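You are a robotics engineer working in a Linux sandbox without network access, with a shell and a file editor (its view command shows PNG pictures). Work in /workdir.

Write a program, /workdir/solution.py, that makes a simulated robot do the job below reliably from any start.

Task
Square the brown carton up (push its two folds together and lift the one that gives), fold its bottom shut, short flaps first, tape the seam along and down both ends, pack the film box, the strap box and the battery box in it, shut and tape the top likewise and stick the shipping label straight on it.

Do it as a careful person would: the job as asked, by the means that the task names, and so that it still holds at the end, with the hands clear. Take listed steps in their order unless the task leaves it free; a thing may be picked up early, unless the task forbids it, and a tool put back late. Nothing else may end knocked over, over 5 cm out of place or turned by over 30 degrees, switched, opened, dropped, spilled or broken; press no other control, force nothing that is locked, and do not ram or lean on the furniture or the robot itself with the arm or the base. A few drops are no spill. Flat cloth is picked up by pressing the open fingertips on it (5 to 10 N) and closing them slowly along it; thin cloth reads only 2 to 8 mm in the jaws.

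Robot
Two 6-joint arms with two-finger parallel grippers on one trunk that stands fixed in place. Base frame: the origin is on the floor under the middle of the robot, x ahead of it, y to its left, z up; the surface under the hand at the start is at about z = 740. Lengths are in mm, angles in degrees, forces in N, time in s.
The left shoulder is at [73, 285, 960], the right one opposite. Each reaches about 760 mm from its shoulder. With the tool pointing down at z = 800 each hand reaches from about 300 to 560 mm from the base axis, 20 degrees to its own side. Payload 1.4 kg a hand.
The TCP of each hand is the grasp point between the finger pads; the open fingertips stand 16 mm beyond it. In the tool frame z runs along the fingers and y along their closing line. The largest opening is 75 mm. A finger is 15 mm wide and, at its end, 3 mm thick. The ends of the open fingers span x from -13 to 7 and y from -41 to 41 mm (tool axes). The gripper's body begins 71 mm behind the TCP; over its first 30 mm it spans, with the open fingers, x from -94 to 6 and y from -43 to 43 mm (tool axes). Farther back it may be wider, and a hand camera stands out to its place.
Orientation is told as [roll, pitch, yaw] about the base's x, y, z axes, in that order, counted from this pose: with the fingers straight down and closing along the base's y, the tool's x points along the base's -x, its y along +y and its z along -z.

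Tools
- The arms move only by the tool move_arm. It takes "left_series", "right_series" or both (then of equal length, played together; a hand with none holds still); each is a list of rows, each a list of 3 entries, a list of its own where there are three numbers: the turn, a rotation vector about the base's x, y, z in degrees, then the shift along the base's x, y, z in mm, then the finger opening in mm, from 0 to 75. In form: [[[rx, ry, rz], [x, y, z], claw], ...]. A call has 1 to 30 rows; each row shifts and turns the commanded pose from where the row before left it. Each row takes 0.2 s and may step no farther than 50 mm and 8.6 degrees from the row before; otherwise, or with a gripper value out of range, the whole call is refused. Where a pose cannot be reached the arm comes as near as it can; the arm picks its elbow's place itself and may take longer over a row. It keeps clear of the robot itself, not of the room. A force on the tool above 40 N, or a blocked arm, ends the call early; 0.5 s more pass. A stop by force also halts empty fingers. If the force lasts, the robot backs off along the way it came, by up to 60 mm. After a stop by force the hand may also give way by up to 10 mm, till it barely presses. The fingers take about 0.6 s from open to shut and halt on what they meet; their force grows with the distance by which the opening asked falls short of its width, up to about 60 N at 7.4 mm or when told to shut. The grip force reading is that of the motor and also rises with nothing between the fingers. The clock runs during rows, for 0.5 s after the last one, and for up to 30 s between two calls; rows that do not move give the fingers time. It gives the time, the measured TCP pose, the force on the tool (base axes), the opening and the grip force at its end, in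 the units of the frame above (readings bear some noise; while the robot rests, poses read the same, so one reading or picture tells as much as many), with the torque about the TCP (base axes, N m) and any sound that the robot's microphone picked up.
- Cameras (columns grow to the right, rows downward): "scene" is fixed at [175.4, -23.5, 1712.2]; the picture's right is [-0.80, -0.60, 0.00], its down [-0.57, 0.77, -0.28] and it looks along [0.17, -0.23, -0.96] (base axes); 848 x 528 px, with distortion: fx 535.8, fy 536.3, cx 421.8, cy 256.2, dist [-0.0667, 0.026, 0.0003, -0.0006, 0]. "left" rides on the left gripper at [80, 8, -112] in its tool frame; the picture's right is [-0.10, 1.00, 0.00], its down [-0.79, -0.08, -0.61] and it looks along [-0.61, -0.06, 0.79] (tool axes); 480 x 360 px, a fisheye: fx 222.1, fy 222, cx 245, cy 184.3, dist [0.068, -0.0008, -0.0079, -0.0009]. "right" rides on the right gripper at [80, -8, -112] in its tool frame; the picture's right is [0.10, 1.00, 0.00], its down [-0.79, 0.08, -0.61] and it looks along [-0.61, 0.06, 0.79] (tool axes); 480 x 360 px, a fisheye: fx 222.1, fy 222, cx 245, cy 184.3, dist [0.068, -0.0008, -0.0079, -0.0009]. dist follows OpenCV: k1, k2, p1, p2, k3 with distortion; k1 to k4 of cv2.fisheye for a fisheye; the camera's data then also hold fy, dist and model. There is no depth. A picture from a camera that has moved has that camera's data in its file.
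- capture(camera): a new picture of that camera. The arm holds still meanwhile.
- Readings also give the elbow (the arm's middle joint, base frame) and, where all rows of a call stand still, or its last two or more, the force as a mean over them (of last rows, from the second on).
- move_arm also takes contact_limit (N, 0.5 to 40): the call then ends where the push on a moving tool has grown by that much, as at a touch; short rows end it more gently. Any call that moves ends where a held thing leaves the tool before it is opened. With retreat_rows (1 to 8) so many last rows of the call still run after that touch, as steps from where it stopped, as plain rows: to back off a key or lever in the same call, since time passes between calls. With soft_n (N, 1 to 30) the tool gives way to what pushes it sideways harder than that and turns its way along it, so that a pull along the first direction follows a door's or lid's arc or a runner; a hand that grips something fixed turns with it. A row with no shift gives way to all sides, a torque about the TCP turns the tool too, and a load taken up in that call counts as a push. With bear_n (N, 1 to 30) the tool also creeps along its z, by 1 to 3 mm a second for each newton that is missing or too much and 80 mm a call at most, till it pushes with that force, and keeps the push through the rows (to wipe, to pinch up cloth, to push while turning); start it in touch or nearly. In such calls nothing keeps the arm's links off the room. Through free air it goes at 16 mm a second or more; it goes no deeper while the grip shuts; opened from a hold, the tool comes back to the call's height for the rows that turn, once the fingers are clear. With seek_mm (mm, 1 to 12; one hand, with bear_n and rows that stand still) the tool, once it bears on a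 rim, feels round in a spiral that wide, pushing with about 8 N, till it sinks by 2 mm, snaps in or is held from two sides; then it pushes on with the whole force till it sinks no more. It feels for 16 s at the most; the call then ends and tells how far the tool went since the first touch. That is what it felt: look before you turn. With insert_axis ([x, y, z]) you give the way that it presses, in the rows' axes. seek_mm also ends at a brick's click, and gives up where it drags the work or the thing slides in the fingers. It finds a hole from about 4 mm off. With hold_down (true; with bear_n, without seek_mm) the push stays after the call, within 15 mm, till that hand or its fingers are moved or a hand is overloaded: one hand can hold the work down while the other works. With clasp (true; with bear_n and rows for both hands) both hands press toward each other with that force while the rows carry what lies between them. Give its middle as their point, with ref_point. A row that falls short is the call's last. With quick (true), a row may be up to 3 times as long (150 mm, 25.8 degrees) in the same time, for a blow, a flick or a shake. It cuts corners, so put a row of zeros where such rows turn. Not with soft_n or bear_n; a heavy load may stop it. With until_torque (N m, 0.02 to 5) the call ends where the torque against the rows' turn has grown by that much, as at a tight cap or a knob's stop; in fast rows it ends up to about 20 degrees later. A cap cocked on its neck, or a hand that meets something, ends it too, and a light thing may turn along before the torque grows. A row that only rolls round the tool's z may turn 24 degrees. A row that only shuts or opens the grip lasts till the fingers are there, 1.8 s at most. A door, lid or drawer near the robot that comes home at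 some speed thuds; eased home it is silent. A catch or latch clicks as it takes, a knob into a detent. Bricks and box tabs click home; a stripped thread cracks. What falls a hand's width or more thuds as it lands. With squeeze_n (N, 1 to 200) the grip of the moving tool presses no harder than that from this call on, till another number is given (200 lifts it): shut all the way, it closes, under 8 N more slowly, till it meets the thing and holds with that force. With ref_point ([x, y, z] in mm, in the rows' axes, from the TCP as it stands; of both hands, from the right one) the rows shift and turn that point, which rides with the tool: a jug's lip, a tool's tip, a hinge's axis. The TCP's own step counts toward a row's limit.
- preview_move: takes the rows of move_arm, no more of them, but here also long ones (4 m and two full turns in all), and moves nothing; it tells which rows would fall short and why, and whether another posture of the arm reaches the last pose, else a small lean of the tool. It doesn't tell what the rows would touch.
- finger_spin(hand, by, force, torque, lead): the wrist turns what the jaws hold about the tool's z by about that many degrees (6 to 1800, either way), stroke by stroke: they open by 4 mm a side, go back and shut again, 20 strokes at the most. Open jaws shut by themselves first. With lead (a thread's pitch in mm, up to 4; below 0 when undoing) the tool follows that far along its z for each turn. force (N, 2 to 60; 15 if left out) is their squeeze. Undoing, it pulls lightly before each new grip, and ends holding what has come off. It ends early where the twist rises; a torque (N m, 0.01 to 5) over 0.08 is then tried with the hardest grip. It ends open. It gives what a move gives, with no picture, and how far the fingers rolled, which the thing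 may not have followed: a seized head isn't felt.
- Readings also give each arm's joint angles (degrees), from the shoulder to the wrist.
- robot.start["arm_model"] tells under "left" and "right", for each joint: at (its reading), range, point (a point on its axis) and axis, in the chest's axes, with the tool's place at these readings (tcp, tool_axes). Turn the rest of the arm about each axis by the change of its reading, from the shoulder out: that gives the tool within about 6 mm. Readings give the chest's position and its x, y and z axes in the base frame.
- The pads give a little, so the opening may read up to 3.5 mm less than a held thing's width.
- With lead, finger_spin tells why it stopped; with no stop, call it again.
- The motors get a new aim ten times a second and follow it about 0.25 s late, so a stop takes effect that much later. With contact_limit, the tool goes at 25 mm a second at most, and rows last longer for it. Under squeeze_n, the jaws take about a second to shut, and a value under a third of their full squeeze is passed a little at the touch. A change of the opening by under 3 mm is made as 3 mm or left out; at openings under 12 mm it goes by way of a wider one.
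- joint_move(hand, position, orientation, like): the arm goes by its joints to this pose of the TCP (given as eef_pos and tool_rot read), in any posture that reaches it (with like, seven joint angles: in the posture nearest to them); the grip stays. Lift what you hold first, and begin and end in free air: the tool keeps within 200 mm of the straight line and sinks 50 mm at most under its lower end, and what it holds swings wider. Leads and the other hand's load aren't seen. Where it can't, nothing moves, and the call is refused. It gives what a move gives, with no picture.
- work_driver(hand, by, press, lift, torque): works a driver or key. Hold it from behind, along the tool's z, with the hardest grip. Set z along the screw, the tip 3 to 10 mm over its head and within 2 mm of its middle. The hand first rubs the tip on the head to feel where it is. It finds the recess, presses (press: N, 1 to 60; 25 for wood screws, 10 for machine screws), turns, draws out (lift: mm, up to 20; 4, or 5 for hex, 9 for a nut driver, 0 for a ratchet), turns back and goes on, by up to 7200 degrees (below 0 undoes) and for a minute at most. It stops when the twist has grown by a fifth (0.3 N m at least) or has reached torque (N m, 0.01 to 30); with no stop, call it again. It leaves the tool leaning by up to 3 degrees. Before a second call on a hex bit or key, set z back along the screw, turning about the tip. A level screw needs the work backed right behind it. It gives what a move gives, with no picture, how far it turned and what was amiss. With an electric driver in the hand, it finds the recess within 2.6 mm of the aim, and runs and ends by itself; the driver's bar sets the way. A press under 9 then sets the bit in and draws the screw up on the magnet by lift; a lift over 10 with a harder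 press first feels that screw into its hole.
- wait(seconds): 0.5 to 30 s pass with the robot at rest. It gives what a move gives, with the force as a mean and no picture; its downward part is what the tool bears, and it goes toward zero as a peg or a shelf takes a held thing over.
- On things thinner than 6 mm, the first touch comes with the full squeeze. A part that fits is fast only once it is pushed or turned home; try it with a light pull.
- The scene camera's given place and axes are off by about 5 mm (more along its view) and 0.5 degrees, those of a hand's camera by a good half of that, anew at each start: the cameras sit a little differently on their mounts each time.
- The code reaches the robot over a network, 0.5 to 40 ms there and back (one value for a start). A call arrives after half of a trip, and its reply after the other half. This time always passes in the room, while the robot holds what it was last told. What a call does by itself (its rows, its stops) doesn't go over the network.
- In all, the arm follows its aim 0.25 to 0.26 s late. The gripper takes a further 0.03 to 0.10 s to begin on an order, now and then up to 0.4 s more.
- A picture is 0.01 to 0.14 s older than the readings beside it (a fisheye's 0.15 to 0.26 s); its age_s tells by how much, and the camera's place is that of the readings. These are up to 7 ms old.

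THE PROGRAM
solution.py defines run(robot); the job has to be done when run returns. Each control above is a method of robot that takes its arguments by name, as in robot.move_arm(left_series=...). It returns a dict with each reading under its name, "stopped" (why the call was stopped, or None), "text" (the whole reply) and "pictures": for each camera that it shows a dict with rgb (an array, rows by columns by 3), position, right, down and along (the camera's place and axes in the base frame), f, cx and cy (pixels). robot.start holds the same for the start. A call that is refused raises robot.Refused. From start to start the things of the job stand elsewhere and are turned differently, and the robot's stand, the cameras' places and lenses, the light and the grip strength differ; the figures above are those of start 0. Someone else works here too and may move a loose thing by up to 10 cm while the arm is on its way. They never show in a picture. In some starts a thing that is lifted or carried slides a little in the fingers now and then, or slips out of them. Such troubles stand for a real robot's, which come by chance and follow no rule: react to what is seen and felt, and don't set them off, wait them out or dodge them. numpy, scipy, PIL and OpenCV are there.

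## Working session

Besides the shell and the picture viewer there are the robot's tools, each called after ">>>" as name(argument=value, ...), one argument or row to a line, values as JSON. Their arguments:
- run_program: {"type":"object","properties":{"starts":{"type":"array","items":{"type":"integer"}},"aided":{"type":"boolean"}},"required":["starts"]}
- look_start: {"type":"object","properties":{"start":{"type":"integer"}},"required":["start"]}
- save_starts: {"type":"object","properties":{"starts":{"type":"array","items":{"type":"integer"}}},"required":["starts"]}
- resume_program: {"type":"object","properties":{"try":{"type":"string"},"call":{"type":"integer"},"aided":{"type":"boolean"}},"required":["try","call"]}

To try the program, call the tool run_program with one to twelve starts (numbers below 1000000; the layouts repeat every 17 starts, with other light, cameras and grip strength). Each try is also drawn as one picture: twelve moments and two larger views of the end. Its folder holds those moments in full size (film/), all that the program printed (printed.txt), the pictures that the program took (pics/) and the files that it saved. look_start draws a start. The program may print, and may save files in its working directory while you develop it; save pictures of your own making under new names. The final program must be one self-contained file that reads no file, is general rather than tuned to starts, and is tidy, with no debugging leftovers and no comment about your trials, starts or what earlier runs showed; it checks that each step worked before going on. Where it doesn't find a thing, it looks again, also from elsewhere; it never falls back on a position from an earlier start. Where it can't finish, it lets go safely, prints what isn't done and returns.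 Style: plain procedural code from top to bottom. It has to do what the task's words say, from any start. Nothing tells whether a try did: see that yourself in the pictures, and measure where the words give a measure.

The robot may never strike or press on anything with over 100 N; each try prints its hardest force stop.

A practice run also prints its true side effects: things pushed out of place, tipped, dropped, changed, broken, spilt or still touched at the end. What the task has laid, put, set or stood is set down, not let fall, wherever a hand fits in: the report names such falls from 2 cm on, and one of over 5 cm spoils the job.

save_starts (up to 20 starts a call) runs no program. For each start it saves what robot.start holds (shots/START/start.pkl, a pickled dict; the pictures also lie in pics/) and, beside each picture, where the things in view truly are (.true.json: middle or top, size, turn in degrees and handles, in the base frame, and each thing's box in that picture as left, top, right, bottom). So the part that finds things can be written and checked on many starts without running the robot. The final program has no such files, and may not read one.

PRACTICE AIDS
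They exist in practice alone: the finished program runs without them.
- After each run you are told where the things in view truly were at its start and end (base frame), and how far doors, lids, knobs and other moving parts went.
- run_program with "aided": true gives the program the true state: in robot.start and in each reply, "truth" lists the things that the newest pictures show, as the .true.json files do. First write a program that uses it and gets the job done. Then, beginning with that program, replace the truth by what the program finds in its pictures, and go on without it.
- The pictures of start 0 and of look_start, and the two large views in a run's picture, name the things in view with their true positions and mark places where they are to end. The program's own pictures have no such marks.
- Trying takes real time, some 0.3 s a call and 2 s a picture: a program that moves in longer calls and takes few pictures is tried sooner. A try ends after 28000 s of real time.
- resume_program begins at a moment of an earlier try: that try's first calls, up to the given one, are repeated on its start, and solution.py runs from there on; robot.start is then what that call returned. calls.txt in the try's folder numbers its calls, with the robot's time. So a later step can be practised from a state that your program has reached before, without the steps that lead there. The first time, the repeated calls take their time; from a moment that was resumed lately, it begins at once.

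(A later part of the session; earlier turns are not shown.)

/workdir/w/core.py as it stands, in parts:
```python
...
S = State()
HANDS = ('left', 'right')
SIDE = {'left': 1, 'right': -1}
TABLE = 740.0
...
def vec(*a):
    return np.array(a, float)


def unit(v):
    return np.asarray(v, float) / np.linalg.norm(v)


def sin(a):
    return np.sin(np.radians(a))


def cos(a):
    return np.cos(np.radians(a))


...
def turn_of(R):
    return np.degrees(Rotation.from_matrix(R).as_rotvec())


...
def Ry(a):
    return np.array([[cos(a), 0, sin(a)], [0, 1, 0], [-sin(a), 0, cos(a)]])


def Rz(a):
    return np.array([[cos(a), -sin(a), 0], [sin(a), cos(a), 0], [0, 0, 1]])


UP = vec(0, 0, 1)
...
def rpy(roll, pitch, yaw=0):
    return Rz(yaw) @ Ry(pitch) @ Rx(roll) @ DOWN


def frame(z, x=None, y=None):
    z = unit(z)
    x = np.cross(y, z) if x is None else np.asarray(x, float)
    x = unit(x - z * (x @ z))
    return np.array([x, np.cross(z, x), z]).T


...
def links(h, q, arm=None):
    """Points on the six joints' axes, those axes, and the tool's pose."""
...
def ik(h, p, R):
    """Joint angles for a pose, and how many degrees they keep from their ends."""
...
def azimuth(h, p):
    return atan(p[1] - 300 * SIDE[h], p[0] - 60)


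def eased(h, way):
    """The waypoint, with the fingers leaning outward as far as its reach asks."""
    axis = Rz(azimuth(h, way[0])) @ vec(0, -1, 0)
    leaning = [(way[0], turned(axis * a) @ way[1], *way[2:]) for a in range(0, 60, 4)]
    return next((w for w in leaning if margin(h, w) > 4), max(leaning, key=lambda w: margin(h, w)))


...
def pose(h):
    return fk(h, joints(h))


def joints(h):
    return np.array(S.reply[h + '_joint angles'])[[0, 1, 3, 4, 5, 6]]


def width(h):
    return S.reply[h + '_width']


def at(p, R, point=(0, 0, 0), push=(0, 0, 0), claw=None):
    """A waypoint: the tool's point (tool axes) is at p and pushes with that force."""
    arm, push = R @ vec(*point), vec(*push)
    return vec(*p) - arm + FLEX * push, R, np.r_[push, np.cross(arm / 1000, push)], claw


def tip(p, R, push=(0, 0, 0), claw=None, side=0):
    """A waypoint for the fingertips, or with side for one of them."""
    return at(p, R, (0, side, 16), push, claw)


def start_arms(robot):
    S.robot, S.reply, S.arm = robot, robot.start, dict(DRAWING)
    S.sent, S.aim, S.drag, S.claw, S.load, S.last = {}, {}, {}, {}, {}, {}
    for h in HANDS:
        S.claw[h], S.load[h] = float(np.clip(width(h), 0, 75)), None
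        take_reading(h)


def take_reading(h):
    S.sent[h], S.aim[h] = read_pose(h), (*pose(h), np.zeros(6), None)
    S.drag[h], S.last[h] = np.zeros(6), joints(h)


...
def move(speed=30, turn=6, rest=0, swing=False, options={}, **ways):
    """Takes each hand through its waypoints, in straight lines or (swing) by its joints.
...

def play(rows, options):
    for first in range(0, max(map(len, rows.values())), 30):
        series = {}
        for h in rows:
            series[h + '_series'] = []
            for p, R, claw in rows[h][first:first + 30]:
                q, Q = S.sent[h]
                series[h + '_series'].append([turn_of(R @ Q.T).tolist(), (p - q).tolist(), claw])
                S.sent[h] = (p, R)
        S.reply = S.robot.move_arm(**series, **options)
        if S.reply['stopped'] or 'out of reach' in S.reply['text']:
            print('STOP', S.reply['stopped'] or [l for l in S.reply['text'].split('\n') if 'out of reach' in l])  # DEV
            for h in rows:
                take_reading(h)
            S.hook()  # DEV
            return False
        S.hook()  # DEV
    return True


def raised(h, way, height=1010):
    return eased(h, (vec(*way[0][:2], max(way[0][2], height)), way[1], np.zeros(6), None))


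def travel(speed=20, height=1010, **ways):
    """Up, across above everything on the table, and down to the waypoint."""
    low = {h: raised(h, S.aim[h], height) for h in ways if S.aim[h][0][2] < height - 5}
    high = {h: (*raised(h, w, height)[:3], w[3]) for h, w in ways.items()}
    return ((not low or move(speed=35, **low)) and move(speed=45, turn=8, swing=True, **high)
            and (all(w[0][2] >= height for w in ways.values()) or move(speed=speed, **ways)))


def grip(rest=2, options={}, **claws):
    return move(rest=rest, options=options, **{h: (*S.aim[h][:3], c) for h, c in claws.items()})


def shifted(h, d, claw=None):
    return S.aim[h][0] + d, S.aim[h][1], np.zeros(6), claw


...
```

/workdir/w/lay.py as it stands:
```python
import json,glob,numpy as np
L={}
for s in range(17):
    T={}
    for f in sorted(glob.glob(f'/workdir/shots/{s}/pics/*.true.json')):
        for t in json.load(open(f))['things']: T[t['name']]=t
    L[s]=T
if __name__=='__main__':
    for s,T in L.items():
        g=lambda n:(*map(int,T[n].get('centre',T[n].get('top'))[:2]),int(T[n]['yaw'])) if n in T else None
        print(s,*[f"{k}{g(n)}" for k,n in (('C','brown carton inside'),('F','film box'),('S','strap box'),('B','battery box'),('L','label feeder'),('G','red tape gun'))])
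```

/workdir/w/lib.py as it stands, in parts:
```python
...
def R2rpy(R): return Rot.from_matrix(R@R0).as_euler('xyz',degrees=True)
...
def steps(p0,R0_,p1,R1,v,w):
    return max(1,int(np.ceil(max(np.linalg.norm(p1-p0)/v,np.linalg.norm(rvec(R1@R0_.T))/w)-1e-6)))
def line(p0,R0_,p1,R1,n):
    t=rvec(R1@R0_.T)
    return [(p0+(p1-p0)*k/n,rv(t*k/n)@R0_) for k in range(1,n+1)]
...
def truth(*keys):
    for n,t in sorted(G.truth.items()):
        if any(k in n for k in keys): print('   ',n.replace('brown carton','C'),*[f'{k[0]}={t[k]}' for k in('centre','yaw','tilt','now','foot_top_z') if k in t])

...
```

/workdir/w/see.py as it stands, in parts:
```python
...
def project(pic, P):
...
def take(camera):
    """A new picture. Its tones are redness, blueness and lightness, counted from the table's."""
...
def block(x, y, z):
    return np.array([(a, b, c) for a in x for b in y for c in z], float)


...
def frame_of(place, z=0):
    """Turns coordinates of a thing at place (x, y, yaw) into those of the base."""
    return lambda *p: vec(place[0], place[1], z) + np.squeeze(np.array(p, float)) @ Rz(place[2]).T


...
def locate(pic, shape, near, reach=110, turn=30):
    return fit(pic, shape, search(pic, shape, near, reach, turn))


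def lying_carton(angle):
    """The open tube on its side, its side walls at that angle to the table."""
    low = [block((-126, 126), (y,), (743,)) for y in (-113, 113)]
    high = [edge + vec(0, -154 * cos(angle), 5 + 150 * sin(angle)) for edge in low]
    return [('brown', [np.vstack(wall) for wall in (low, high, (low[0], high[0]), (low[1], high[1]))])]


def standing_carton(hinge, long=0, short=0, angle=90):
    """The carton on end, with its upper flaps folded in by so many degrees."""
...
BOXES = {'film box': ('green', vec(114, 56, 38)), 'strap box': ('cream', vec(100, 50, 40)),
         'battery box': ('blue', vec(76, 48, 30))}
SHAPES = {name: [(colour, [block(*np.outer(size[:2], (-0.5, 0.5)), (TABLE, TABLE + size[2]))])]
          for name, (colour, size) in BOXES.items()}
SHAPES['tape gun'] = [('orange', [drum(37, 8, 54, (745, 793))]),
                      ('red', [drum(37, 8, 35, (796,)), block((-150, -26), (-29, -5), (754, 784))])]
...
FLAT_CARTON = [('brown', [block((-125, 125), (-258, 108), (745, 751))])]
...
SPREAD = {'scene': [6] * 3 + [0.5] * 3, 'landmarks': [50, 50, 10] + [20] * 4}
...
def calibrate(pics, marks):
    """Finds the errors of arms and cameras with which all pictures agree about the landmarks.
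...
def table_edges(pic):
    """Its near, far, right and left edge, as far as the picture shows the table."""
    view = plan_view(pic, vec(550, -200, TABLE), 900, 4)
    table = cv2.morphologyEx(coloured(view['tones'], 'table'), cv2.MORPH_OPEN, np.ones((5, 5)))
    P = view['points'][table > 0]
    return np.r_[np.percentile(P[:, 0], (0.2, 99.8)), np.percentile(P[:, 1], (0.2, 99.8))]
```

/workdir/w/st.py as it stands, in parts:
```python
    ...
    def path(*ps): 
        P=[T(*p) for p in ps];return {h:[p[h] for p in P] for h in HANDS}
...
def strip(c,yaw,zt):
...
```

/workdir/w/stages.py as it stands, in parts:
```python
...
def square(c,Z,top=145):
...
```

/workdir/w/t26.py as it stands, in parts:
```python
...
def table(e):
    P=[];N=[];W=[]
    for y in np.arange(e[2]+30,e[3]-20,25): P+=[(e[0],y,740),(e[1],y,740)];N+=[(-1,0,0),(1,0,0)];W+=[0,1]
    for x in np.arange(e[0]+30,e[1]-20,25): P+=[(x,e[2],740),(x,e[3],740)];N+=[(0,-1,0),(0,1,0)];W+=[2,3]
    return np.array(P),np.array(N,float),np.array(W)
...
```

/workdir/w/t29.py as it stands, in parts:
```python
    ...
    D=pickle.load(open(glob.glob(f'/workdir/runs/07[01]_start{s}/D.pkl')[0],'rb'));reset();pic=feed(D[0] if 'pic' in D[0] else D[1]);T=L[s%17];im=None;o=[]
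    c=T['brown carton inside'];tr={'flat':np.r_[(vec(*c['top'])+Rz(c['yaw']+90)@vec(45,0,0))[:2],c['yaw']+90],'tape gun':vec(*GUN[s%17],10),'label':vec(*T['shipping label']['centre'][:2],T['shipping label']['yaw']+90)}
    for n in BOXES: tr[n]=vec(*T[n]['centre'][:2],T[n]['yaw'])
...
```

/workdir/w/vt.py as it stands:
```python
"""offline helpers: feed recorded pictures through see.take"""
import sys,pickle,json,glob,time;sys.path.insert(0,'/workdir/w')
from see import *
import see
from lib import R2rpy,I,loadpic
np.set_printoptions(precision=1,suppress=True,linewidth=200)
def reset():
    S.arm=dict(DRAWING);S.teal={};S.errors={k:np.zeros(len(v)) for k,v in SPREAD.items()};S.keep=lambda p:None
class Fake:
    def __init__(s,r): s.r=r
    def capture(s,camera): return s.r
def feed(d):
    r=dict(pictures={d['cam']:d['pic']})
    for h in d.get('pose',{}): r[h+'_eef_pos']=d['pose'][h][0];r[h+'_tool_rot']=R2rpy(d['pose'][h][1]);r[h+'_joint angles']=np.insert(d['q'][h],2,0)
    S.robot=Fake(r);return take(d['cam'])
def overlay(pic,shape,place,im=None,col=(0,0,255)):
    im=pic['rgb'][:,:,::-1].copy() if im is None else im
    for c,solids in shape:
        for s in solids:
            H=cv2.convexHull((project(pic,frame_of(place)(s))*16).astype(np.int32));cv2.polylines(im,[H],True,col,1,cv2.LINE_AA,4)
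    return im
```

```bash
cd /workdir; grep -h -i -m3 "heard" runs/065*/log.txt | cut -c1-250; grep -rh -i "meet\|Refused" runs/0[56]*/log.txt | sort | uniq -c | sort -rn | head -5 | cut -c1-330; python3 - <<'E'
import pickle
d=pickle.load(open('/workdir/shots/15/start.pkl','rb'));print([k for k in d]); print(d['text'][:300])
E
sed -n '/^def crop/,/^def /p' w/lib.py; cat runs/069*/printed.txt | tail -20 | cut -c1-300
```

```text
 t=661.8 roller [434 -316 808] psi 110 F [4 -10 -3] T [-1.03, 0.05, -0.01] w 21.9 [-33 -6 142 -27 52 9] ['heard: rip']
 t=663.3 roller [439 -316 844] psi 106 F [-1 -6 -9] T [-0.97, -0.12, 0.03] w 21.9 [-30 -13 138 -18 54 7] ['heard: rip']
 t=667.3 roller [433 -290 860] psi 92 F [3 -2 5] T [0.27, 0.3, 0.03] w 21.9 [-9 -25 137 -6 79 -1] ['heard: rip']
      7 STOP ["left hand out of reach, approached as far as the arm can: row 1 (row 1: the arm would meet the robot's body; short by 23.0 mm and 2.0 degrees)"]
      2 STOP ["left hand out of reach, approached as far as the arm can: row 1 (row 1: the arm would meet the robot's body; short by 22.0 mm and 2.0 degrees)"]
      1 left hand would fall short: row 3 (row 3: the arm would meet the other arm; short by 218.0 mm and 47.0 degrees; another posture of the arm reaches the last pose)
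      1 left hand would fall short: row 3 (row 3: the arm would meet the other arm; short by 140.0 mm and 31.0 degrees; another posture of the arm reaches the last pose)
      1 left hand would fall short: row 3 (row 3: the arm would meet the other arm; short by 13.0 mm and 3.0 degrees; no clear posture reaches the last pose from here; it does with the tool turned by [1.0, -14.0, 5.0] degrees about the base axes)
['stopped', 'text', 'time', 'left_eef_pos', 'left_tool_rot', 'left_wrist_force', 'left_torque', 'left_width', 'left_grasp_force', 'left_joint angles', 'left_elbow', 'right_eef_pos', 'right_tool_rot', 'right_wrist_force', 'right_torque', 'right_width', 'right_grasp_force', 'right_joint angles', 'right_elbow', 'chest position', 'chest axes', 'pictures', 'arm_model']
time: 0.0
left_eef_pos: [349.1, 183.0, 953.4]
left_tool_rot: [-0.3, 0.0, -0.5]
left_wrist_force: [-0.2, 0.0, 0.0]
left_torque: [0.01, -0.01, -0.01]
left_width: 75.0
left_grasp_force: 0.1
left_joint angles: [19.3, 17.9, 0.0, 89.9, 72.2, 89.7, 18.8]
left_elbow: [156.1, 267.0, 1210.9]
right_eef_pos: [3
def crop(pic,c,r,name,s=1.5):
    u,v=project(pic,c);k=int(r*pic['f']/np.linalg.norm(np.array(c)-pic['position']))
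    im=cv2.getRectSubPix(np.ascontiguousarray(pic['rgb'][:,:,::-1]),(2*k,2*k),(float(u),float(v)))
    cv2.imwrite(name+'.png',cv2.resize(im,(400,400),interpolation=cv2.INTER_CUBIC))
def shot(name,c=None,r=250,keys=(),cam='scene'):
```

```bash
cd /workdir/w; python3 - <<'E'
s=open('core.py').read()
s=s.replace("""    S.sent, S.aim, S.drag, S.claw, S.load, S.last = {}, {}, {}, {}, {}, {}
""","""    S.sent, S.aim, S.drag, S.claw, S.load, S.last = {}, {}, {}, {}, {}, {}
    S.height, S.heard = 1010, []
""")
a=s.index("def play(");b=s.index("def grip(")
s=s[:a]+'''def play(rows, options):
    for first in range(0, max(map(len, rows.values())), 30):
        series, sent = {}, dict(S.sent)
        for h in rows:
            series[h + '_series'] = []
            for p, R, claw in rows[h][first:first + 30]:
                series[h + '_series'].append([turn_of(R @ sent[h][1].T).tolist(), (p - sent[h][0]).tolist(), claw])
                sent[h] = (p, R)
        S.reply, S.sent = S.robot.move_arm(**series, **options), sent
        S.heard += [line for line in S.reply['text'].split('\\n') if line.startswith('heard')]
        if S.reply['stopped'] or 'out of reach' in S.reply['text']:
            print('STOP', S.reply['stopped'] or [l for l in S.reply['text'].split('\\n') if 'out of reach' in l])  # DEV
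            for h in rows:
                take_reading(h)
            return False
    return True


def raised(h, way):
    return eased(h, (vec(*way[0][:2], max(way[0][2], S.height)), way[1], np.zeros(6), None))


def travel(speed=20, **ways):
    """Up, across above everything on the table, and down to the waypoint."""
    low = {h: raised(h, S.aim[h]) for h in ways if S.aim[h][0][2] < S.height - 5}
    high = {h: (*raised(h, w)[:3], w[3]) for h, w in ways.items()}
    return ((not low or move(speed=35, **low)) and move(speed=45, turn=8, swing=True, **high)
            and (all(w[0][2] >= S.height for w in ways.values()) or move(speed=speed, **ways)))


'''+s[b:]
s+='''

def fingertips(h):
    p, R = pose(h)
    return p + 16 * R[:, 2]


def together(*steps):
    """Turns a row of steps for both hands into each hand's waypoints."""
    return {h: [step[h] for step in steps] for h in steps[0]}
'''
open('core.py','w').write(s)
E
cat > job.py <<'E'
from see import *  # DEV
from dbg import *  # DEV


# ------------------------------------------------------------------ looking round
class Trouble(Exception):
    """A step that could not be done."""


GLANCES = {'left': [((330, -30, 910), (0, -40, -120)), ((390, 90, 980), (30, -10, -40)), ((430, 170, 900), (-30, -50, 0)),
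                    ((420, 230, 920), (-50, 30, 30)), ((350, -240, 950), (-40, 30, 30))],
           'right': [((480, -360, 900), (-50, -40, 110)), ((320, -190, 930), (-10, 20, 110)), ((400, -450, 940), (-10, 0, 20)),
                     ((380, -290, 920), (50, 30, -70)), ((410, 20, 980), (20, -20, -60))]}
BOUNDS = {name: (-size[:2] / 2, size[:2] / 2, size[2]) for name, (colour, size) in BOXES.items()}
BOUNDS.update({'tape gun': ((-152, -60), (150, 62), 56), 'label': ((-57, -60), (85, 60), 75), 'carton': ((-79, -114), (79, 114), 181)})
HAND = np.array([(-3, 39, 8, 6), (-3, -39, 8, 6), (-15, 39, -25, 10), (-15, -39, -25, 10), (80, 0, -112, 20), (40, 0, -122, 8),
                 (-44, 0, -130, 40), (-44, 0, -166, 45)] + [(x, y, -88, 18) for x in (-78, -44, -10) for y in (-27, 27)], float)


def outward(h, heading, radius, z, lean):
    return eased(h, at(vec(60, 300 * SIDE[h], z) + Rz(heading) @ vec(radius, 0, 0), rpy(0, -lean, heading)))


def park(*hands):
    ways = {h: outward(h, 100 * SIDE[h], 260, 1070, 25) for h in hands or HANDS}
    ways = {h: way for h, way in ways.items() if np.linalg.norm(S.aim[h][0] - way[0]) > 1}
    if ways and not travel(**ways) and not travel(**ways):
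        raise Trouble('the arms cannot get clear')


def glance(h):
    move(rest=2, **{h: S.aim[h]})
    return take(h)


def views(*spots):
    """The scene camera's picture, then one from a hand over each of the spots."""
    park()
    yield take('scene')
    for h, spot in spots:
        travel(**{h: outward(h, azimuth(h, spot), 250, 1080, 30)})
        pic = glance(h)
        park(h)
        yield pic


def spot(pic, name, near, reach, turn):
    """Locates a loose thing. The label is hidden from the search for the box that has its colour."""
    if name == 'strap box' and 'label' in S.things:
        outline = cv2.convexHull(project(pic, frame_of(S.things['label'], 815)(block((-65, 65), (-45, 45), (0,)))).astype(np.int32))
        pic = dict(pic, tones=cv2.fillConvexPoly(pic['tones'].copy(), outline, (9, 9, 9)))
    return locate(pic, SHAPES[name], near, reach, turn)


def find(*names):
    """Looks for loose things all over the table."""
    best = dict.fromkeys(names, 0.35)
    spots = [('left', (480, 100)), ('right', (460, -560)), ('right', (480, -100)), ('left', (480, 400))]
    for pic in views(*(spots[1:2] + spots if names == ('tape gun',) else spots)):
        for name in names:
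            if best[name] < 0.64:
                place, quality = spot(pic, name, vec(480, -150, 0), 550, 90 if name in BOXES else 180)
                versus(name, place, quality, pic)  # DEV
                if quality > best[name]:
                    best[name], S.things[name] = quality, place
        if min(best.values()) >= 0.64:
            return
    for name in names:
        if best[name] <= 0.35:
            raise Trouble('the %s is nowhere to be seen' % name)


def still_there(h, name):
    """Looks at a thing from the hand that is about to take it, and notes where it is now."""
    pic = glance(h)
    place, quality = spot(pic, name, S.things[name], 120, 36)
    versus(name, place, quality, pic)  # DEV
    if quality < 0.35:
        find(name)
        return False
    shift, S.things[name] = abs(place - S.things[name]), place
    return (shift < (15, 15, 10)).all()


def see_carton(shapes):
    """Finds the carton again, and tells the key of the shape that suits it best."""
    best = (0.45, None, None)
    for pic in views(('right', S.carton), ('left', S.carton)):
        for reach, turn in ((40, 12), (180, 48)):
            for key, shape in shapes.items():
                place, quality = locate(pic, shape, S.carton, reach, turn)
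                best = max(best, (quality, key, place), key=lambda t: t[0])
            if best[0] > 0.8:
                break
        versus('carton', best[2], best[0], pic, best[1], shapes)  # DEV
        if best[0] > 0.7:
            break
    if best[2] is None:
        raise Trouble('the carton is not to be seen as it should be')
    S.carton = best[2]
    return best[1]


def survey():
    """Calibrates arms and cameras on the flat carton and the table's edges, then finds everything."""
    S.teal, S.things, S.carton = {}, {}, vec(430, -160, 0)
    S.errors = {name: np.zeros(len(spread)) for name, spread in SPREAD.items()}
    for attempt in range(3):
        see_carton({0: FLAT_CARTON})
        pics, before = [take('scene')], S.carton
        S.height = 940
        for h, ways in GLANCES.items():
            for p, angles in ways:
                travel(**{h: at(p, rpy(*angles), claw=0)})
                pics.append(glance(h))
            park(h)
        S.height = 1010
        see_carton({0: FLAT_CARTON})
        if abs(S.carton - before).max() < 3:
            marks, disagreement = calibrate(pics, np.r_[before, table_edges(pics[0])])
            print('calibration', marks, disagreement, S.errors)  # DEV
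            if disagreement < 1:
                S.carton, S.edge = marks[:3], marks[3]
                for h in HANDS:
                    S.aim[h] = (*pose(h), np.zeros(6), None)
                return find('label', 'tape gun', *BOXES)
    raise Trouble('the cameras do not agree')


# ------------------------------------------------------------------ keeping clear
def room(points, radii=0, but=()):
    """The least distance of these balls from the things on the table."""
    least = 200
    for name, place in S.things.items():
        if name not in but:
            low, high, height = BOUNDS[name]
            local = (points - vec(*place[:2], TABLE)) @ Rz(place[2])
            beyond = local - np.clip(local, (*low, 0), (*high, height))
            least = min(least, (np.linalg.norm(beyond, axis=1) - radii).min())
    return least


def leeway(h, way, but=()):
    """How freely a hand takes up a waypoint: mm from things, or the like from the ends of its joints."""
    q, degrees = ik(h, *way[:2])
    points = np.vstack([way[0] + HAND[:, :3] @ way[1].T, links(h, q)[0][3]])
    return min(room(points, np.r_[HAND[:, 3], 48], but), 2 * degrees + 6)


def work_place():
    """Where the carton can stand and turn freely, with both hands reaching it."""
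    x = np.clip(S.edge + 240, 400, 450)
    return max((vec(x, y, 0) for y in range(-180, -330, -10)), key=lambda p: min(room(vec(*p[:2], TABLE)[None]), 160))


# ------------------------------------------------------------------ squaring the carton up
# angle of the side walls, push, its dip, roll of the left and right hand, lead of the right one
OPENING = [(2, 5, 0, -20, 7, 0), (2, 26, 0, -20, 7, 0), (10, 26, 4, -20, 7, 10), (20, 16, 10, -20, 7, 10),
           (30, 12, 18, -20, 7, 10), (45, 8, 28, -22, 5, 10), (60, 6, 38, -28, 0, 10), (75, 5, 45, -36, -5, 5),
           (95, 4, 45, -38, -10, 0), (75, 0, 0, -36, 0, 0), (55, 0, 0, -36, 0, 0), (35, 0, 0, -36, 0, 0)]


def folds(place, angle, push, dip, left_roll, right_roll, lead, out=0, up=0):
    """The left fingers as a stop at the low fold, the right ones at the fold that gives."""
    W, Z = frame_of(place, TABLE + up), Rz(place[2])
    return dict(left=tip(W(0, 113 + out, 3), Z @ rpy(left_roll, -15), Z @ vec(0, -push * cos(dip), -8 * (up == 0)), 0),
                right=tip(W(0, -113 - 150 * cos(angle) - out, 150 * sin(angle) - 4 + lead),
                          Z @ rpy(right_roll, -15 - angle / 10), Z @ vec(0, cos(dip), -sin(dip)) * push, 0))


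def astride(place, angle, roll, up, across=0):
    """The open right fingers astride the upper right fold."""
    R = Rz(place[2]) @ rpy(roll, -15)
    drop = 50 * R[2, 1]
    y = -114 - 150 * cos(angle) + min(drop * cos(angle) / sin(angle), 10) + across
    return tip(frame_of(place, TABLE)(0, y, 8 + 150 * sin(angle) - drop + up), R, claw=50, side=-25)


def squaring_place():
    outline = np.vstack([block((-126, 126), np.linspace(-260, 110, 12), (0,)), block(np.linspace(-126, 126, 9), (-260, 110), (0,))])

    def merit(place):
        ways = [folds(place, *OPENING[0], out=15), folds(place, *OPENING[8])]
        free = room(frame_of(place, TABLE)(outline)) - 10
        return (min([free, 25] + [leeway(h, way[h]) + 10 for way in ways for h in HANDS])
                - abs(place[1] + 150) / 40 - abs(place[2]) / 8)

    x = np.clip(S.edge + 270, 420, 445)
    return max((vec(x, y, yaw) for y in range(-100, -330, -10) for yaw in range(-20, 21, 5)), key=merit)


def slide_flat_carton(goal):
    a, b = [frame_of(place, 750)(0, -75, 0) for place in (S.carton, goal)]
    turn = goal[2] - S.carton[2]
    start = eased('right', tip(a, rpy(0, -8, azimuth('right', a) - turn / 2), claw=75))[1]
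    drag = unit(b - a + 1e-3) * 3
    travel(right=eased('right', tip(a + 50 * UP, start, claw=75)))
    move(speed=12, rest=2, right=tip(a, start, -9 * UP))
    move(speed=15, turn=3, rest=2, right=tip(b, Rz(turn) @ start, drag - 9 * UP))
    show('right')  # DEV
    move(speed=15, right=tip(b + 50 * UP, Rz(turn) @ start))
    S.carton = goal


def open_carton(flat):
    """Pushes the folds together and lifts the one that gives, then folds the tube over till it stays square."""
    place, W = S.carton, frame_of(S.carton, TABLE)
    above = folds(place, 2, 0, 0, -20, 7, 0, out=16, up=55)
    if flat:
        travel(**above)
        move(speed=15, rest=2, **folds(place, 2, 0, 0, -20, 7, 0, out=13))
        show()  # DEV
        for stage in OPENING:
            move(speed=6 if stage[1] > 3 else 12, turn=3, rest=1, **folds(place, *stage))
            if stage[0] in (10, 30, 95): show(); shot('open')  # DEV
        move(right=shifted('right', vec(0, -30, 10)))
    else:
        travel(left=above['left'], right=astride(place, 40, 35, 60, -30))
        move(speed=15, left=folds(place, *OPENING[-1])['left'])
    shot('half')  # DEV
    move(rest=1, right=astride(place, 40, 35, 25, -30))
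    move(speed=10, rest=1, right=[astride(place, *a) for a in ((40, 35, 5, -20), (45, 35, 8, 10), (60, 32, 12, 15),
                                                               (75, 30, 12, 15), (90, 30, 3, 15), (102, 28, -10, 10))])
    show(); shot('102')  # DEV
    move(speed=15, left=[eased('left', tip(W(-30, 200, 110), Rz(place[2]) @ rpy(-40, -15))),
                         eased('left', tip(W(-80, 330, 170), Rz(place[2]) @ rpy(-20, -15)))])
    move(speed=8, rest=1, right=[astride(place, 115, 25, -12, 5), astride(place, 130, 20, -12), astride(place, 135, 15, -20)])
    wait(20)
    show('right'); shot('135')  # DEV
    move(speed=10, rest=2, right=[astride(place, *a) for a in ((130, 15, 5), (115, 15, 10, -5), (100, 15, 15, -10), (80, 25, 25, -25))])
    move(right=shifted('right', vec(0, -30, 40)))


def square_up():
    shapes = {0: FLAT_CARTON, **{angle: lying_carton(angle) for angle in (40, 55, 70, 80, 85, 90, 95, 100)}}
    goal, S.angle = squaring_place(), 0
    print('squaring place', goal)  # DEV
    for attempt in range(4):
        for _ in range(3):
            if S.angle == 0 and (abs(S.carton - goal) > (12, 10, 4)).any():
                slide_flat_carton(goal)
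                S.angle = see_carton(shapes)
        open_carton(S.angle == 0)
        S.angle = see_carton(shapes)
        if S.angle >= 80:
            return
    raise Trouble('it does not stay open')


def by_flap(hinge, yaw, slope, bend=None, claw=None):
    """The right hand on the long flap that has this hinge; at slope 90 it comes from above."""
    Q = Rz(yaw) @ Ry(slope)
    return at(hinge - Rz(yaw) @ Ry(slope if bend is None else bend) @ vec(54, 0, 0), frame(Q @ Rz(20)[:, 0], y=Q @ UP), claw=claw)


def stand_up():
    """Lifts the tube by its near upper flap and stands it on its far end."""
    goal, yaw = work_place(), S.carton[2]
    print('work place', goal)  # DEV
    hinge = frame_of(S.carton, TABLE)(-51, -75 * cos(S.angle), 6 + 150 * sin(S.angle))
    way = by_flap(hinge, yaw, 35, 0, 75)
    travel(right=at(way[0] - 60 * way[1][:, 2] + 20 * UP, way[1], claw=75))
    move(speed=15, rest=1, right=way)
    show('right'); shot('flap')  # DEV
    for claw, bend, up in ((40, 5, 0), (24, 15, 4), (14, 25, 6), (0, 35, 8)):
        move(rest=1, right=by_flap(hinge + up * UP, yaw, 35, bend, claw))
    grip(right=0)
    show('right')  # DEV

    def tilted(angle, up):
        return by_flap(vec(goal[0] - 79, goal[1], TABLE + up) + Ry(angle) @ vec(-177, 0, 156), 0, 80)

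    move(speed=15, turn=4, rest=2, right=[by_flap(hinge + 70 * UP, yaw, 55), tilted(68, 25)])
    show('right'); shot('hang')  # DEV
    move(speed=10, rest=2, right=[tilted(69, -4), tilted(78, -4), tilted(88, -4)])
    show('right'); shot('stand')  # DEV
    grip(right=40)
    move(right=shifted('right', -70 * S.aim['right'][1][:, 2]))
    S.carton, S.hinge, S.height = goal, 917, 1070
    S.angle = see_carton({angle: standing_carton(917, angle=angle) for angle in (75, 80, 85, 90, 95, 100)})


STEPS = [('find the things', survey), ('square the carton up', square_up), ('stand it on end', stand_up)]


def run(robot):
    start_arms(robot)
    for number, (what, step) in enumerate(STEPS):
        if skip(number): continue  # DEV
        try:
            step()
        except (Trouble, robot.Refused) as trouble:
            print('Could not %s: %s.' % (what, trouble))
            return
E
cat > dbg.py <<'E'
"""development hooks: logging against the truth, pictures, saved states for resuming"""
from see import *
import pickle,os,sys,time
np.set_printoptions(precision=1,suppress=True,linewidth=200)
ST='/workdir/w/st3/';os.makedirs(ST,exist_ok=True)
class D: first=0;last=99;calls=0;k=0;truth={};dry=False;shots=True;robot=None;key=None;pics=[]
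def I(a): return '['+' '.join(str(int(round(x))) for x in a)+']'
class Counted:
    def __init__(s,r): s.r=r;s.start=r.start;s.Refused=r.Refused
    def __getattr__(s,n):
        def call(**k):
            D.calls+=1;r=getattr(s.r,n)(**k)
            if n=='capture' and 'truth' in r: D.truth={t['name']:t for t in r['truth']}
            return r
        return call
def begin(job,robot,last=99,shots=True):
    sys.stdout=open('log.txt','w',buffering=1)
    D.first,D.last,D.calls,D.k,D.state,D.shots,D.pics=0,last,0,0,None,shots,[];S.keep=lambda p:D.pics.append({k:v for k,v in p.items() if k!='tones'}|dict(truth=D.truth,call=D.calls,teal=S.teal[p['camera']]))
    r=robot.start
    if r['time']>0:
        key=np.array([r['time'],r['left_eef_pos'][0],r['right_eef_pos'][1]])
        d,_,f=min((np.abs((np.array([float(x) for x in f[:-4].split('_')])-key)*[2,1,1]).max(),-os.path.getmtime(ST+f),f) for f in os.listdir(ST))
        assert d<3,('no state',d)
        D.first,D.calls,D.state=pickle.load(open(ST+f,'rb'))
    try: job.run(Counted(robot))
    finally:
        if not D.dry: pickle.dump(dict(pics=D.pics,errors=S.errors),open('D.pkl','wb'))
        print('END t',S.reply['time'],'calls',D.calls)
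def skip(n):
    if n<D.first or n>D.last+1: return True
    if n==D.first and D.state: S.__dict__.update(D.state)
    r=S.reply
    if not D.dry: pickle.dump((n,D.calls,{k:v for k,v in S.__dict__.items() if k not in('robot','reply','keep')}),open(ST+'%s_%s_%s.pkl'%(r['time'],r['left_eef_pos'][0],r['right_eef_pos'][1]),'wb'))
    print('== step',n,'call',D.calls,'t',r['time']);return n>D.last
def show(*hs):
    for h in hs or HANDS:
        p,R=pose(h);a=S.aim[h]
        print(f" {h[0]} tip{I(p+16*R[:,2])} err{I(p+16*R[:,2]-a[0]-16*a[1][:,2])}{I(turn_of(R@a[1].T))} F{I(S.reply[h+'_wrist_force'])} w{width(h)}")
def crop(pic,c,r,name,im=None):
    u,v=project(pic,c);k=int(r*pic['f']/np.linalg.norm(c-pic['position']))
    im=cv2.getRectSubPix(np.ascontiguousarray(pic['rgb'][:,:,::-1]) if im is None else im,(2*k,2*k),(float(u),float(v)))
    D.k+=1;cv2.imwrite(f's{D.k:02d}_{name}.png',cv2.resize(im,(400,400),interpolation=cv2.INTER_CUBIC))
def ang():
    s=''
    for n,t in sorted(D.truth.items()):
        if 'now' in t and abs(t['now'])>1: s+=' '+''.join(w[:2] for w in n.split()[2:])+f"={t['now']:.0f}"
    t=D.truth.get('brown carton');return s+(f" {I(t['centre'])} {t['yaw']} {t['tilt']}" if t else '')
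def shot(name,r=250,cam='scene',c=None):
    if D.dry or not D.shots: return
    pic=take(cam);print('   ',name,ang())
    if cam=='scene': crop(pic,vec(*S.carton[:2],850) if c is None else c,r,name)
    else: D.k+=1;cv2.imwrite(f's{D.k:02d}_{name}.png',cv2.resize(pic['rgb'][:,:,::-1],(400,300),interpolation=cv2.INTER_AREA))
def overlay(pic,shape,place,im=None,col=(0,255,255)):
    im=pic['rgb'][:,:,::-1].copy() if im is None else im
    for c,solids in shape:
        for s in solids: cv2.polylines(im,[cv2.convexHull((project(pic,frame_of(place)(s))*16).astype(np.int32))],True,col,1,cv2.LINE_AA,4)
    return im
def versus(name,place,quality,pic,key=None,shapes=None):
    if place is None: print('  see',name,'nothing');return
    t=D.truth.get({'label':'shipping label','tape gun':'red tape gun'}.get(name,name))
    if name=='carton':
        tr=ang()
        if D.shots and key!=0: crop(pic,vec(*place[:2],850),250,'see',overlay(pic,shapes[key],place))
    else: tr=f"true {I(t.get('centre',t.get('top')))} {t['yaw']}" if t else ''
    print(f"  see {name} {pic['camera']} {I(place)} q{quality:.2f} {key if key is not None else ''}",tr)
E
sed -i 's/    return now, np.median(abs(miss)), .*/    return now, np.median(abs(miss))/' see.py
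cat > mk.sh <<'E'
#!/bin/bash
# mk.sh LAST [shots]: development solution.py that runs w/job.py up to step LAST
cat > /workdir/solution.py <<X
import sys; sys.path.insert(0,'/workdir/w')
import job,dbg
def run(robot): dbg.begin(job,robot,${1:-99},${2:-True})
X
E
chmod +x mk.sh
cat > dry.py <<'E'
"""dry run of job.py on an ideal robot with ideal sight. usage: dry.py [layouts]"""
import sys,os,io,pickle;sys.path.insert(0,'/workdir/w')
import job,dbg,core;from job import *
from lib import R2rpy
from lay import L
os.makedirs('/tmp/dry',exist_ok=True);os.chdir('/tmp/dry')
GUN=pickle.load(open('/workdir/w/gun.pkl','rb'))
class Robot:
    Refused=ValueError
    def __init__(s,k): s.start=pickle.load(open(f'/workdir/shots/{k}/start.pkl','rb'));s.r=dict(s.start);s.P={h:(np.array(s.r[h+'_eef_pos']),rpy(*s.r[h+'_tool_rot'])) for h in HANDS}
    def rep(s): return dict(s.r,stopped=None,text='heard: rip')
    def move_arm(s,**k):
        for h in HANDS:
            if h+'_series' in k:
                rows=k[h+'_series'];assert 0<len(rows)<=30
                for a,b,c in rows: assert np.linalg.norm(a)<=8.6 and np.linalg.norm(b)<=50 and 0<=c<=75,(a,b,c)
                p,R=S.aim[h][:2];q=ik(h,p,R)[0];s.r[h+'_eef_pos']=p.tolist();s.r[h+'_tool_rot']=R2rpy(R).tolist();s.r[h+'_width']=rows[-1][2];s.r[h+'_joint angles']=np.insert(q,2,0).tolist()
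        s.r['time']+=.5+.2*len(rows);return s.rep()
    def wait(s,seconds): s.r['time']+=seconds;return s.rep()
def survey():
    T=L[K];c=T['brown carton inside'];S.errors={}
    S.carton=np.r_[(vec(*c['top'])+Rz(c['yaw']+90)@vec(45,0,0))[:2],c['yaw']+90];S.edge=GUN[K][0]-214
    S.things={n:vec(*T[n]['centre'][:2],T[n]['yaw']) for n in BOXES};S.things['tape gun']=vec(*GUN[K],10)
    t=T['shipping label'];S.things['label']=vec(*t['centre'][:2],t['yaw']+90);park()
def see_carton(shapes):
    park();f=sys._getframe(1)
    if f.f_code.co_name=='square_up': return 0 if S.claw['right']==75 else 90
    return 90 if 90 in shapes else list(shapes)[0]
job.STEPS[0]=('',survey);job.see_carton=see_carton;job.find=lambda *n:park();job.still_there=lambda h,n:True;job.show=lambda *a:0
for n in ('holds','taped','label_lies'): setattr(job,n,lambda *a,**k:True)
dbg.D.dry=True;out=sys.stdout
for K in map(int,sys.argv[1:]) if sys.argv[1:] else range(17):
    try: dbg.begin(job,Robot(K))
    finally: sys.stdout=out
    step='';o=[]
    for l in open('log.txt'):
        l=l.strip()
        if l.startswith('=='): step=l.split()[2]
        elif l.startswith('UNREACH'): o.append('\n     '+step+l[7:])
        else: o.append(l)
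    print(K,*o[:int(os.environ.get('N',14))])
E
python3 - <<'E'
from vt import *
from lay import L
G={0:(364,-666),2:(464,-666),9:(364,-516),10:(564,-616),12:(414,-666),15:(564,-516),4:(414,-466),8:(514,-566),16:(464,-516)}
for k in range(17):
    if k not in G:
        if 'red tape gun' in L[k]: G[k]=tuple(L[k]['red tape gun']['centre'][:2])
        else:
            st=pickle.load(open(f'/workdir/shots/{k}/start.pkl','rb'));reset();pic=feed(dict(cam='scene',pic=st['pictures']['scene']))
            p,q=locate(pic,SHAPES['tape gun'],vec(460,-560,10),200,0);print(k,p,round(q,2),table_edges(pic));G[k]=(round((p[0]-14)/50)*50+14,round((p[1]+16)/50)*50-16)
print(G);pickle.dump(G,open('gun.pkl','wb'))
E
python3 dry.py
```

```text
1 [ 509.  -675.    10.8] 0.81 [ 298.  994. -940.  256.]
3 [ 503.  -560.    11.6] 0.75 [ 294.  990. -824.  368.]
7 [ 417.  -512.    10.8] 0.67 [ 210.  898. -772.  420.]
13 [ 520.  -656.    13.5] 0.45 [ 306.  998. -916.  272.]
14 [ 369.  -520.    11.2] 0.14 [ 166.2  858.  -784.   424. ]
{0: (364, -666), 2: (464, -666), 9: (364, -516), 10: (564, -616), 12: (414, -666), 15: (564, -516), 4: (414, -466), 8: (514, -566), 16: (464, -516), 1: (514, -666), 3: (514, -566), 5: (414.0, -616.0), 6: (414.0, -616.0), 7: (414, -516), 11: (464.0, -516.0), 13: (514, -666), 14: (364, -516)}
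0 squaring place [ 420. -260.    5.] 
     1 right [ 434. -497.  868.] [-37.  63.  41.  92.  55. -52.] work place [ 400. -280.    0.] END t 130.60000000000002 calls 49
1 squaring place [ 445. -290.   -5.] 
     1 left [ 453. -156.  813.] [45. 81. 14. 61. 84. 39.] 
     1 left [ 451. -173.  755.] [46. 87. 14. 55. 84. 40.] 
     1 left [ 451. -181.  755.] [47. 87. 14. 55. 85. 40.] 
     1 left [ 451. -181.  755.] [47. 87. 14. 55. 85. 40.] 
     1 left [ 451. -177.  755.] [47. 87. 14. 55. 85. 40.] 
     1 left [ 451. -176.  755.] [46. 87. 14. 55. 85. 40.] 
     1 left [ 451. -174.  755.] [46. 88. 14. 53. 83. 40.] work place [ 450. -260.    0.] END t 130.8 calls 49
2 squaring place [ 445. -260.  -10.] 
     1 left [ 461. -144.  755.] [43. 87. 14. 56. 81. 32.] 
     1 left [ 460. -152.  755.] [44. 87. 14. 56. 81. 33.] 
     1 left [ 460. -152.  755.] [44. 87. 14. 56. 81. 33.] 
     1 left [ 461. -148.  755.] [44. 87. 14. 56. 81. 33.] 
     1 left [ 461. -147.  755.] [43. 87. 14. 56. 81. 33.] work place [ 450. -250.    0.] END t 130.8 calls 49
3 squaring place [ 445. -160.   -5.] work place [ 450. -180.    0.] END t 128.20000000000005 calls 49
4 squaring place [ 445. -100.   20.] 
     1 right [ 520. -326.  868.] [-13.  76.  14. 100.  53. -41.] work place [ 440. -180.    0.] END t 132.9 calls 48
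5 squaring place [ 445. -230.  -15.] work place [ 440. -270.    0.] END t 130.20000000000002 calls 49
6 squaring place [ 445. -220.  -10.] work place [ 440. -220.    0.] END t 129.4 calls 49
7 squaring place [ 445. -110.    0.] work place [ 440. -180.    0.] END t 127.70000000000002 calls 48
8 squaring place [ 445. -170.   -5.] work place [ 450. -180.    0.] END t 128.80000000000004 calls 49
9 squaring place [ 420. -120.   20.] work place [ 400. -180.    0.] END t 131.10000000000002 calls 48
10 squaring place [ 445. -230.   15.] 
     1 right [ 500. -461.  868.] [-28.  77.  14. 106.  56. -53.] 
     1 right [ 497. -452.  848.] [-27.  79.  14. 103.  55. -52.] 
     1 right [ 487. -414.  861.] [-24.  71.  26.  97.  55. -48.] 
     1 right [ 476. -402.  965.] [-21.  55.  29. 100.  61. -40.] work place [ 450. -230.    0.] END t 131.0 calls 49
11 squaring place [ 445. -110.    0.] work place [ 450. -180.    0.] END t 130.70000000000002 calls 48
12 squaring place [ 445. -270.   -5.] work place [ 440. -300.    0.] 
     2 right [ 490. -324. 1036.] [-17.  37.  49.  91.  68.  72.] END t 130.60000000000002 calls 49
13 squaring place [ 445. -250.  -10.] work place [ 450. -280.    0.] 
     2 right [ 500. -304. 1036.] [-14.  38.  47.  90.  68.  75.] END t 131.00000000000003 calls 49
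14 squaring place [ 420. -150.    0.] work place [ 400. -180.    0.] END t 128.40000000000003 calls 49
15 squaring place [ 445. -120.    0.] work place [ 450. -180.    0.] END t 129.60000000000002 calls 49
16 squaring place [ 445. -120.  -10.] work place [ 450. -180.    0.] 
     2 right [ 293. -114. 1010.] [ 48. -47. 175. -25. 120. 120.] 
     2 right [ 293. -114.  948.] [ 47. -38. 164.   2. 117. 123.] 
     2 right [ 364. -106. 1010.] [ 28. -18. 128.  30.  94. 121.] END t 131.00000000000003 calls 49
```

```bash
cd /workdir/w; python3 - <<'E'
s=open('core.py').read()
s=s.replace('''def eased(h, way):
    """The waypoint, with the fingers leaning outward as far as its reach asks."""
    axis = Rz(azimuth(h, way[0])) @ vec(0, -1, 0)
''','''def eased(h, way, heading=None):
    """The waypoint, with the fingers leaning outward, or toward the heading, as far as its reach asks."""
    axis = Rz(azimuth(h, way[0]) if heading is None else heading) @ vec(0, -1, 0)
''')
open('core.py','w').write(s)
s=open('job.py').read()
a=s.index("    return dict(left=tip(W(0, 113 + out, 3)");b=s.index("def astride")
s=s[:a]+'''    left = tip(W(-15, 113 + out, 3), Z @ rpy(left_roll, -15), Z @ vec(0, -push * cos(dip), -8 * (up == 0)), 0)
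    right = tip(W(-15, -113 - 150 * cos(angle) - out, 150 * sin(angle) - 4 + lead),
                Z @ rpy(right_roll, -15 - angle / 10), Z @ vec(0, cos(dip), -sin(dip)) * push, 0)
    return dict(left=eased('left', left, place[2]), right=eased('right', right, place[2]))


'''+s[b:]
s=s.replace("    return tip(frame_of(place, TABLE)(0, y, 8 + 150 * sin(angle) - drop + up), R, claw=50, side=-25)",
"    return eased('right', tip(frame_of(place, TABLE)(-15, y, 8 + 150 * sin(angle) - drop + up), R, claw=50, side=-25), place[2])")
s=s.replace('''        ways = [folds(place, *OPENING[0], out=15), folds(place, *OPENING[8])]
        free = room(frame_of(place, TABLE)(outline)) - 10
        return (min([free, 25] + [leeway(h, way[h]) + 10 for way in ways for h in HANDS])
                - abs(place[1] + 150) / 40 - abs(place[2]) / 8)
''','''        W = frame_of(place, TABLE)
        ways = [*folds(place, *OPENING[0], out=15).items(), ('right', by_flap(W(-51, 0, 156), place[2], 35))]
        return min([room(W(outline)) - 25] + [leeway(h, way) for h, way in ways] + [12]) - abs(place[1] + 150) / 40 - abs(place[2]) / 8
''')
s=s.replace("        return by_flap(vec(goal[0] - 79, goal[1], TABLE + up) + Ry(angle) @ vec(-177, 0, 156), 0, 80)","        return eased('right', by_flap(vec(goal[0] - 79, goal[1], TABLE + up) + Ry(angle) @ vec(-177, 0, 156), 0, 80), 0)")
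open('job.py','w').write(s)
E
python3 dry.py; ./mk.sh 2
```

```text
0 squaring place [ 420. -260.    0.] work place [ 400. -280.    0.] END t 130.4 calls 49
1 squaring place [ 445. -290.  -10.] work place [ 450. -260.    0.] END t 130.20000000000002 calls 49
2 squaring place [ 445. -270.   -5.] work place [ 450. -250.    0.] END t 130.00000000000003 calls 49
3 squaring place [ 445. -170.    0.] work place [ 450. -180.    0.] END t 128.60000000000002 calls 49
4 squaring place [ 445. -100.    0.] work place [ 440. -180.    0.] END t 128.90000000000003 calls 48
5 squaring place [ 445. -230.  -20.] work place [ 440. -270.    0.] END t 131.60000000000002 calls 49
6 squaring place [ 445. -220.  -10.] work place [ 440. -220.    0.] END t 129.20000000000002 calls 49
7 squaring place [ 445. -120.    0.] work place [ 440. -180.    0.] END t 127.30000000000003 calls 48
8 squaring place [ 445. -160.    0.] work place [ 450. -180.    0.] END t 128.60000000000002 calls 49
9 squaring place [ 420. -110.   20.] work place [ 400. -180.    0.] END t 131.10000000000002 calls 48
10 squaring place [ 445. -240.   -5.] work place [ 450. -230.    0.] END t 131.8 calls 49
11 squaring place [ 445. -110.    0.] work place [ 450. -180.    0.] END t 130.70000000000002 calls 48
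12 squaring place [ 445. -280.  -10.] work place [ 440. -300.    0.] 
     2 right [ 490. -324. 1036.] [-17.  37.  49.  91.  68.  72.] END t 130.40000000000003 calls 49
13 squaring place [ 445. -270.  -15.] work place [ 450. -280.    0.] 
     2 right [ 500. -304. 1036.] [-14.  38.  47.  90.  68.  75.] END t 131.60000000000005 calls 49
14 squaring place [ 420. -150.    0.] work place [ 400. -180.    0.] END t 128.60000000000002 calls 49
15 squaring place [ 445. -130.    0.] work place [ 450. -180.    0.] END t 129.60000000000002 calls 49
16 squaring place [ 445. -120.   -5.] work place [ 450. -180.    0.] END t 129.80000000000004 calls 49
```

```bash
cd /workdir/w; sed -i "s/    move(right=shifted('right', -70 \* S.aim\['right'\]\[1\]\[:, 2\]))/    move(right=eased('right', shifted('right', -60 * S.aim['right'][1][:, 2])))/" job.py; cat > logs.sh <<'E'
#!/bin/bash
# logs.sh [grep pattern]: logs of the latest run call
n=$(ls -d /workdir/runs/* | tail -1 | xargs basename | cut -d_ -f1)
for d in /workdir/runs/${n}_*; do echo "### $(basename $d)"; grep -E "${1:-.}" $d/log.txt | grep -vE "${X:-^\$}" | cut -c1-${W:-200} | tail -${N:-70}; done
E
chmod +x logs.sh
```

```text
(no output)
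```

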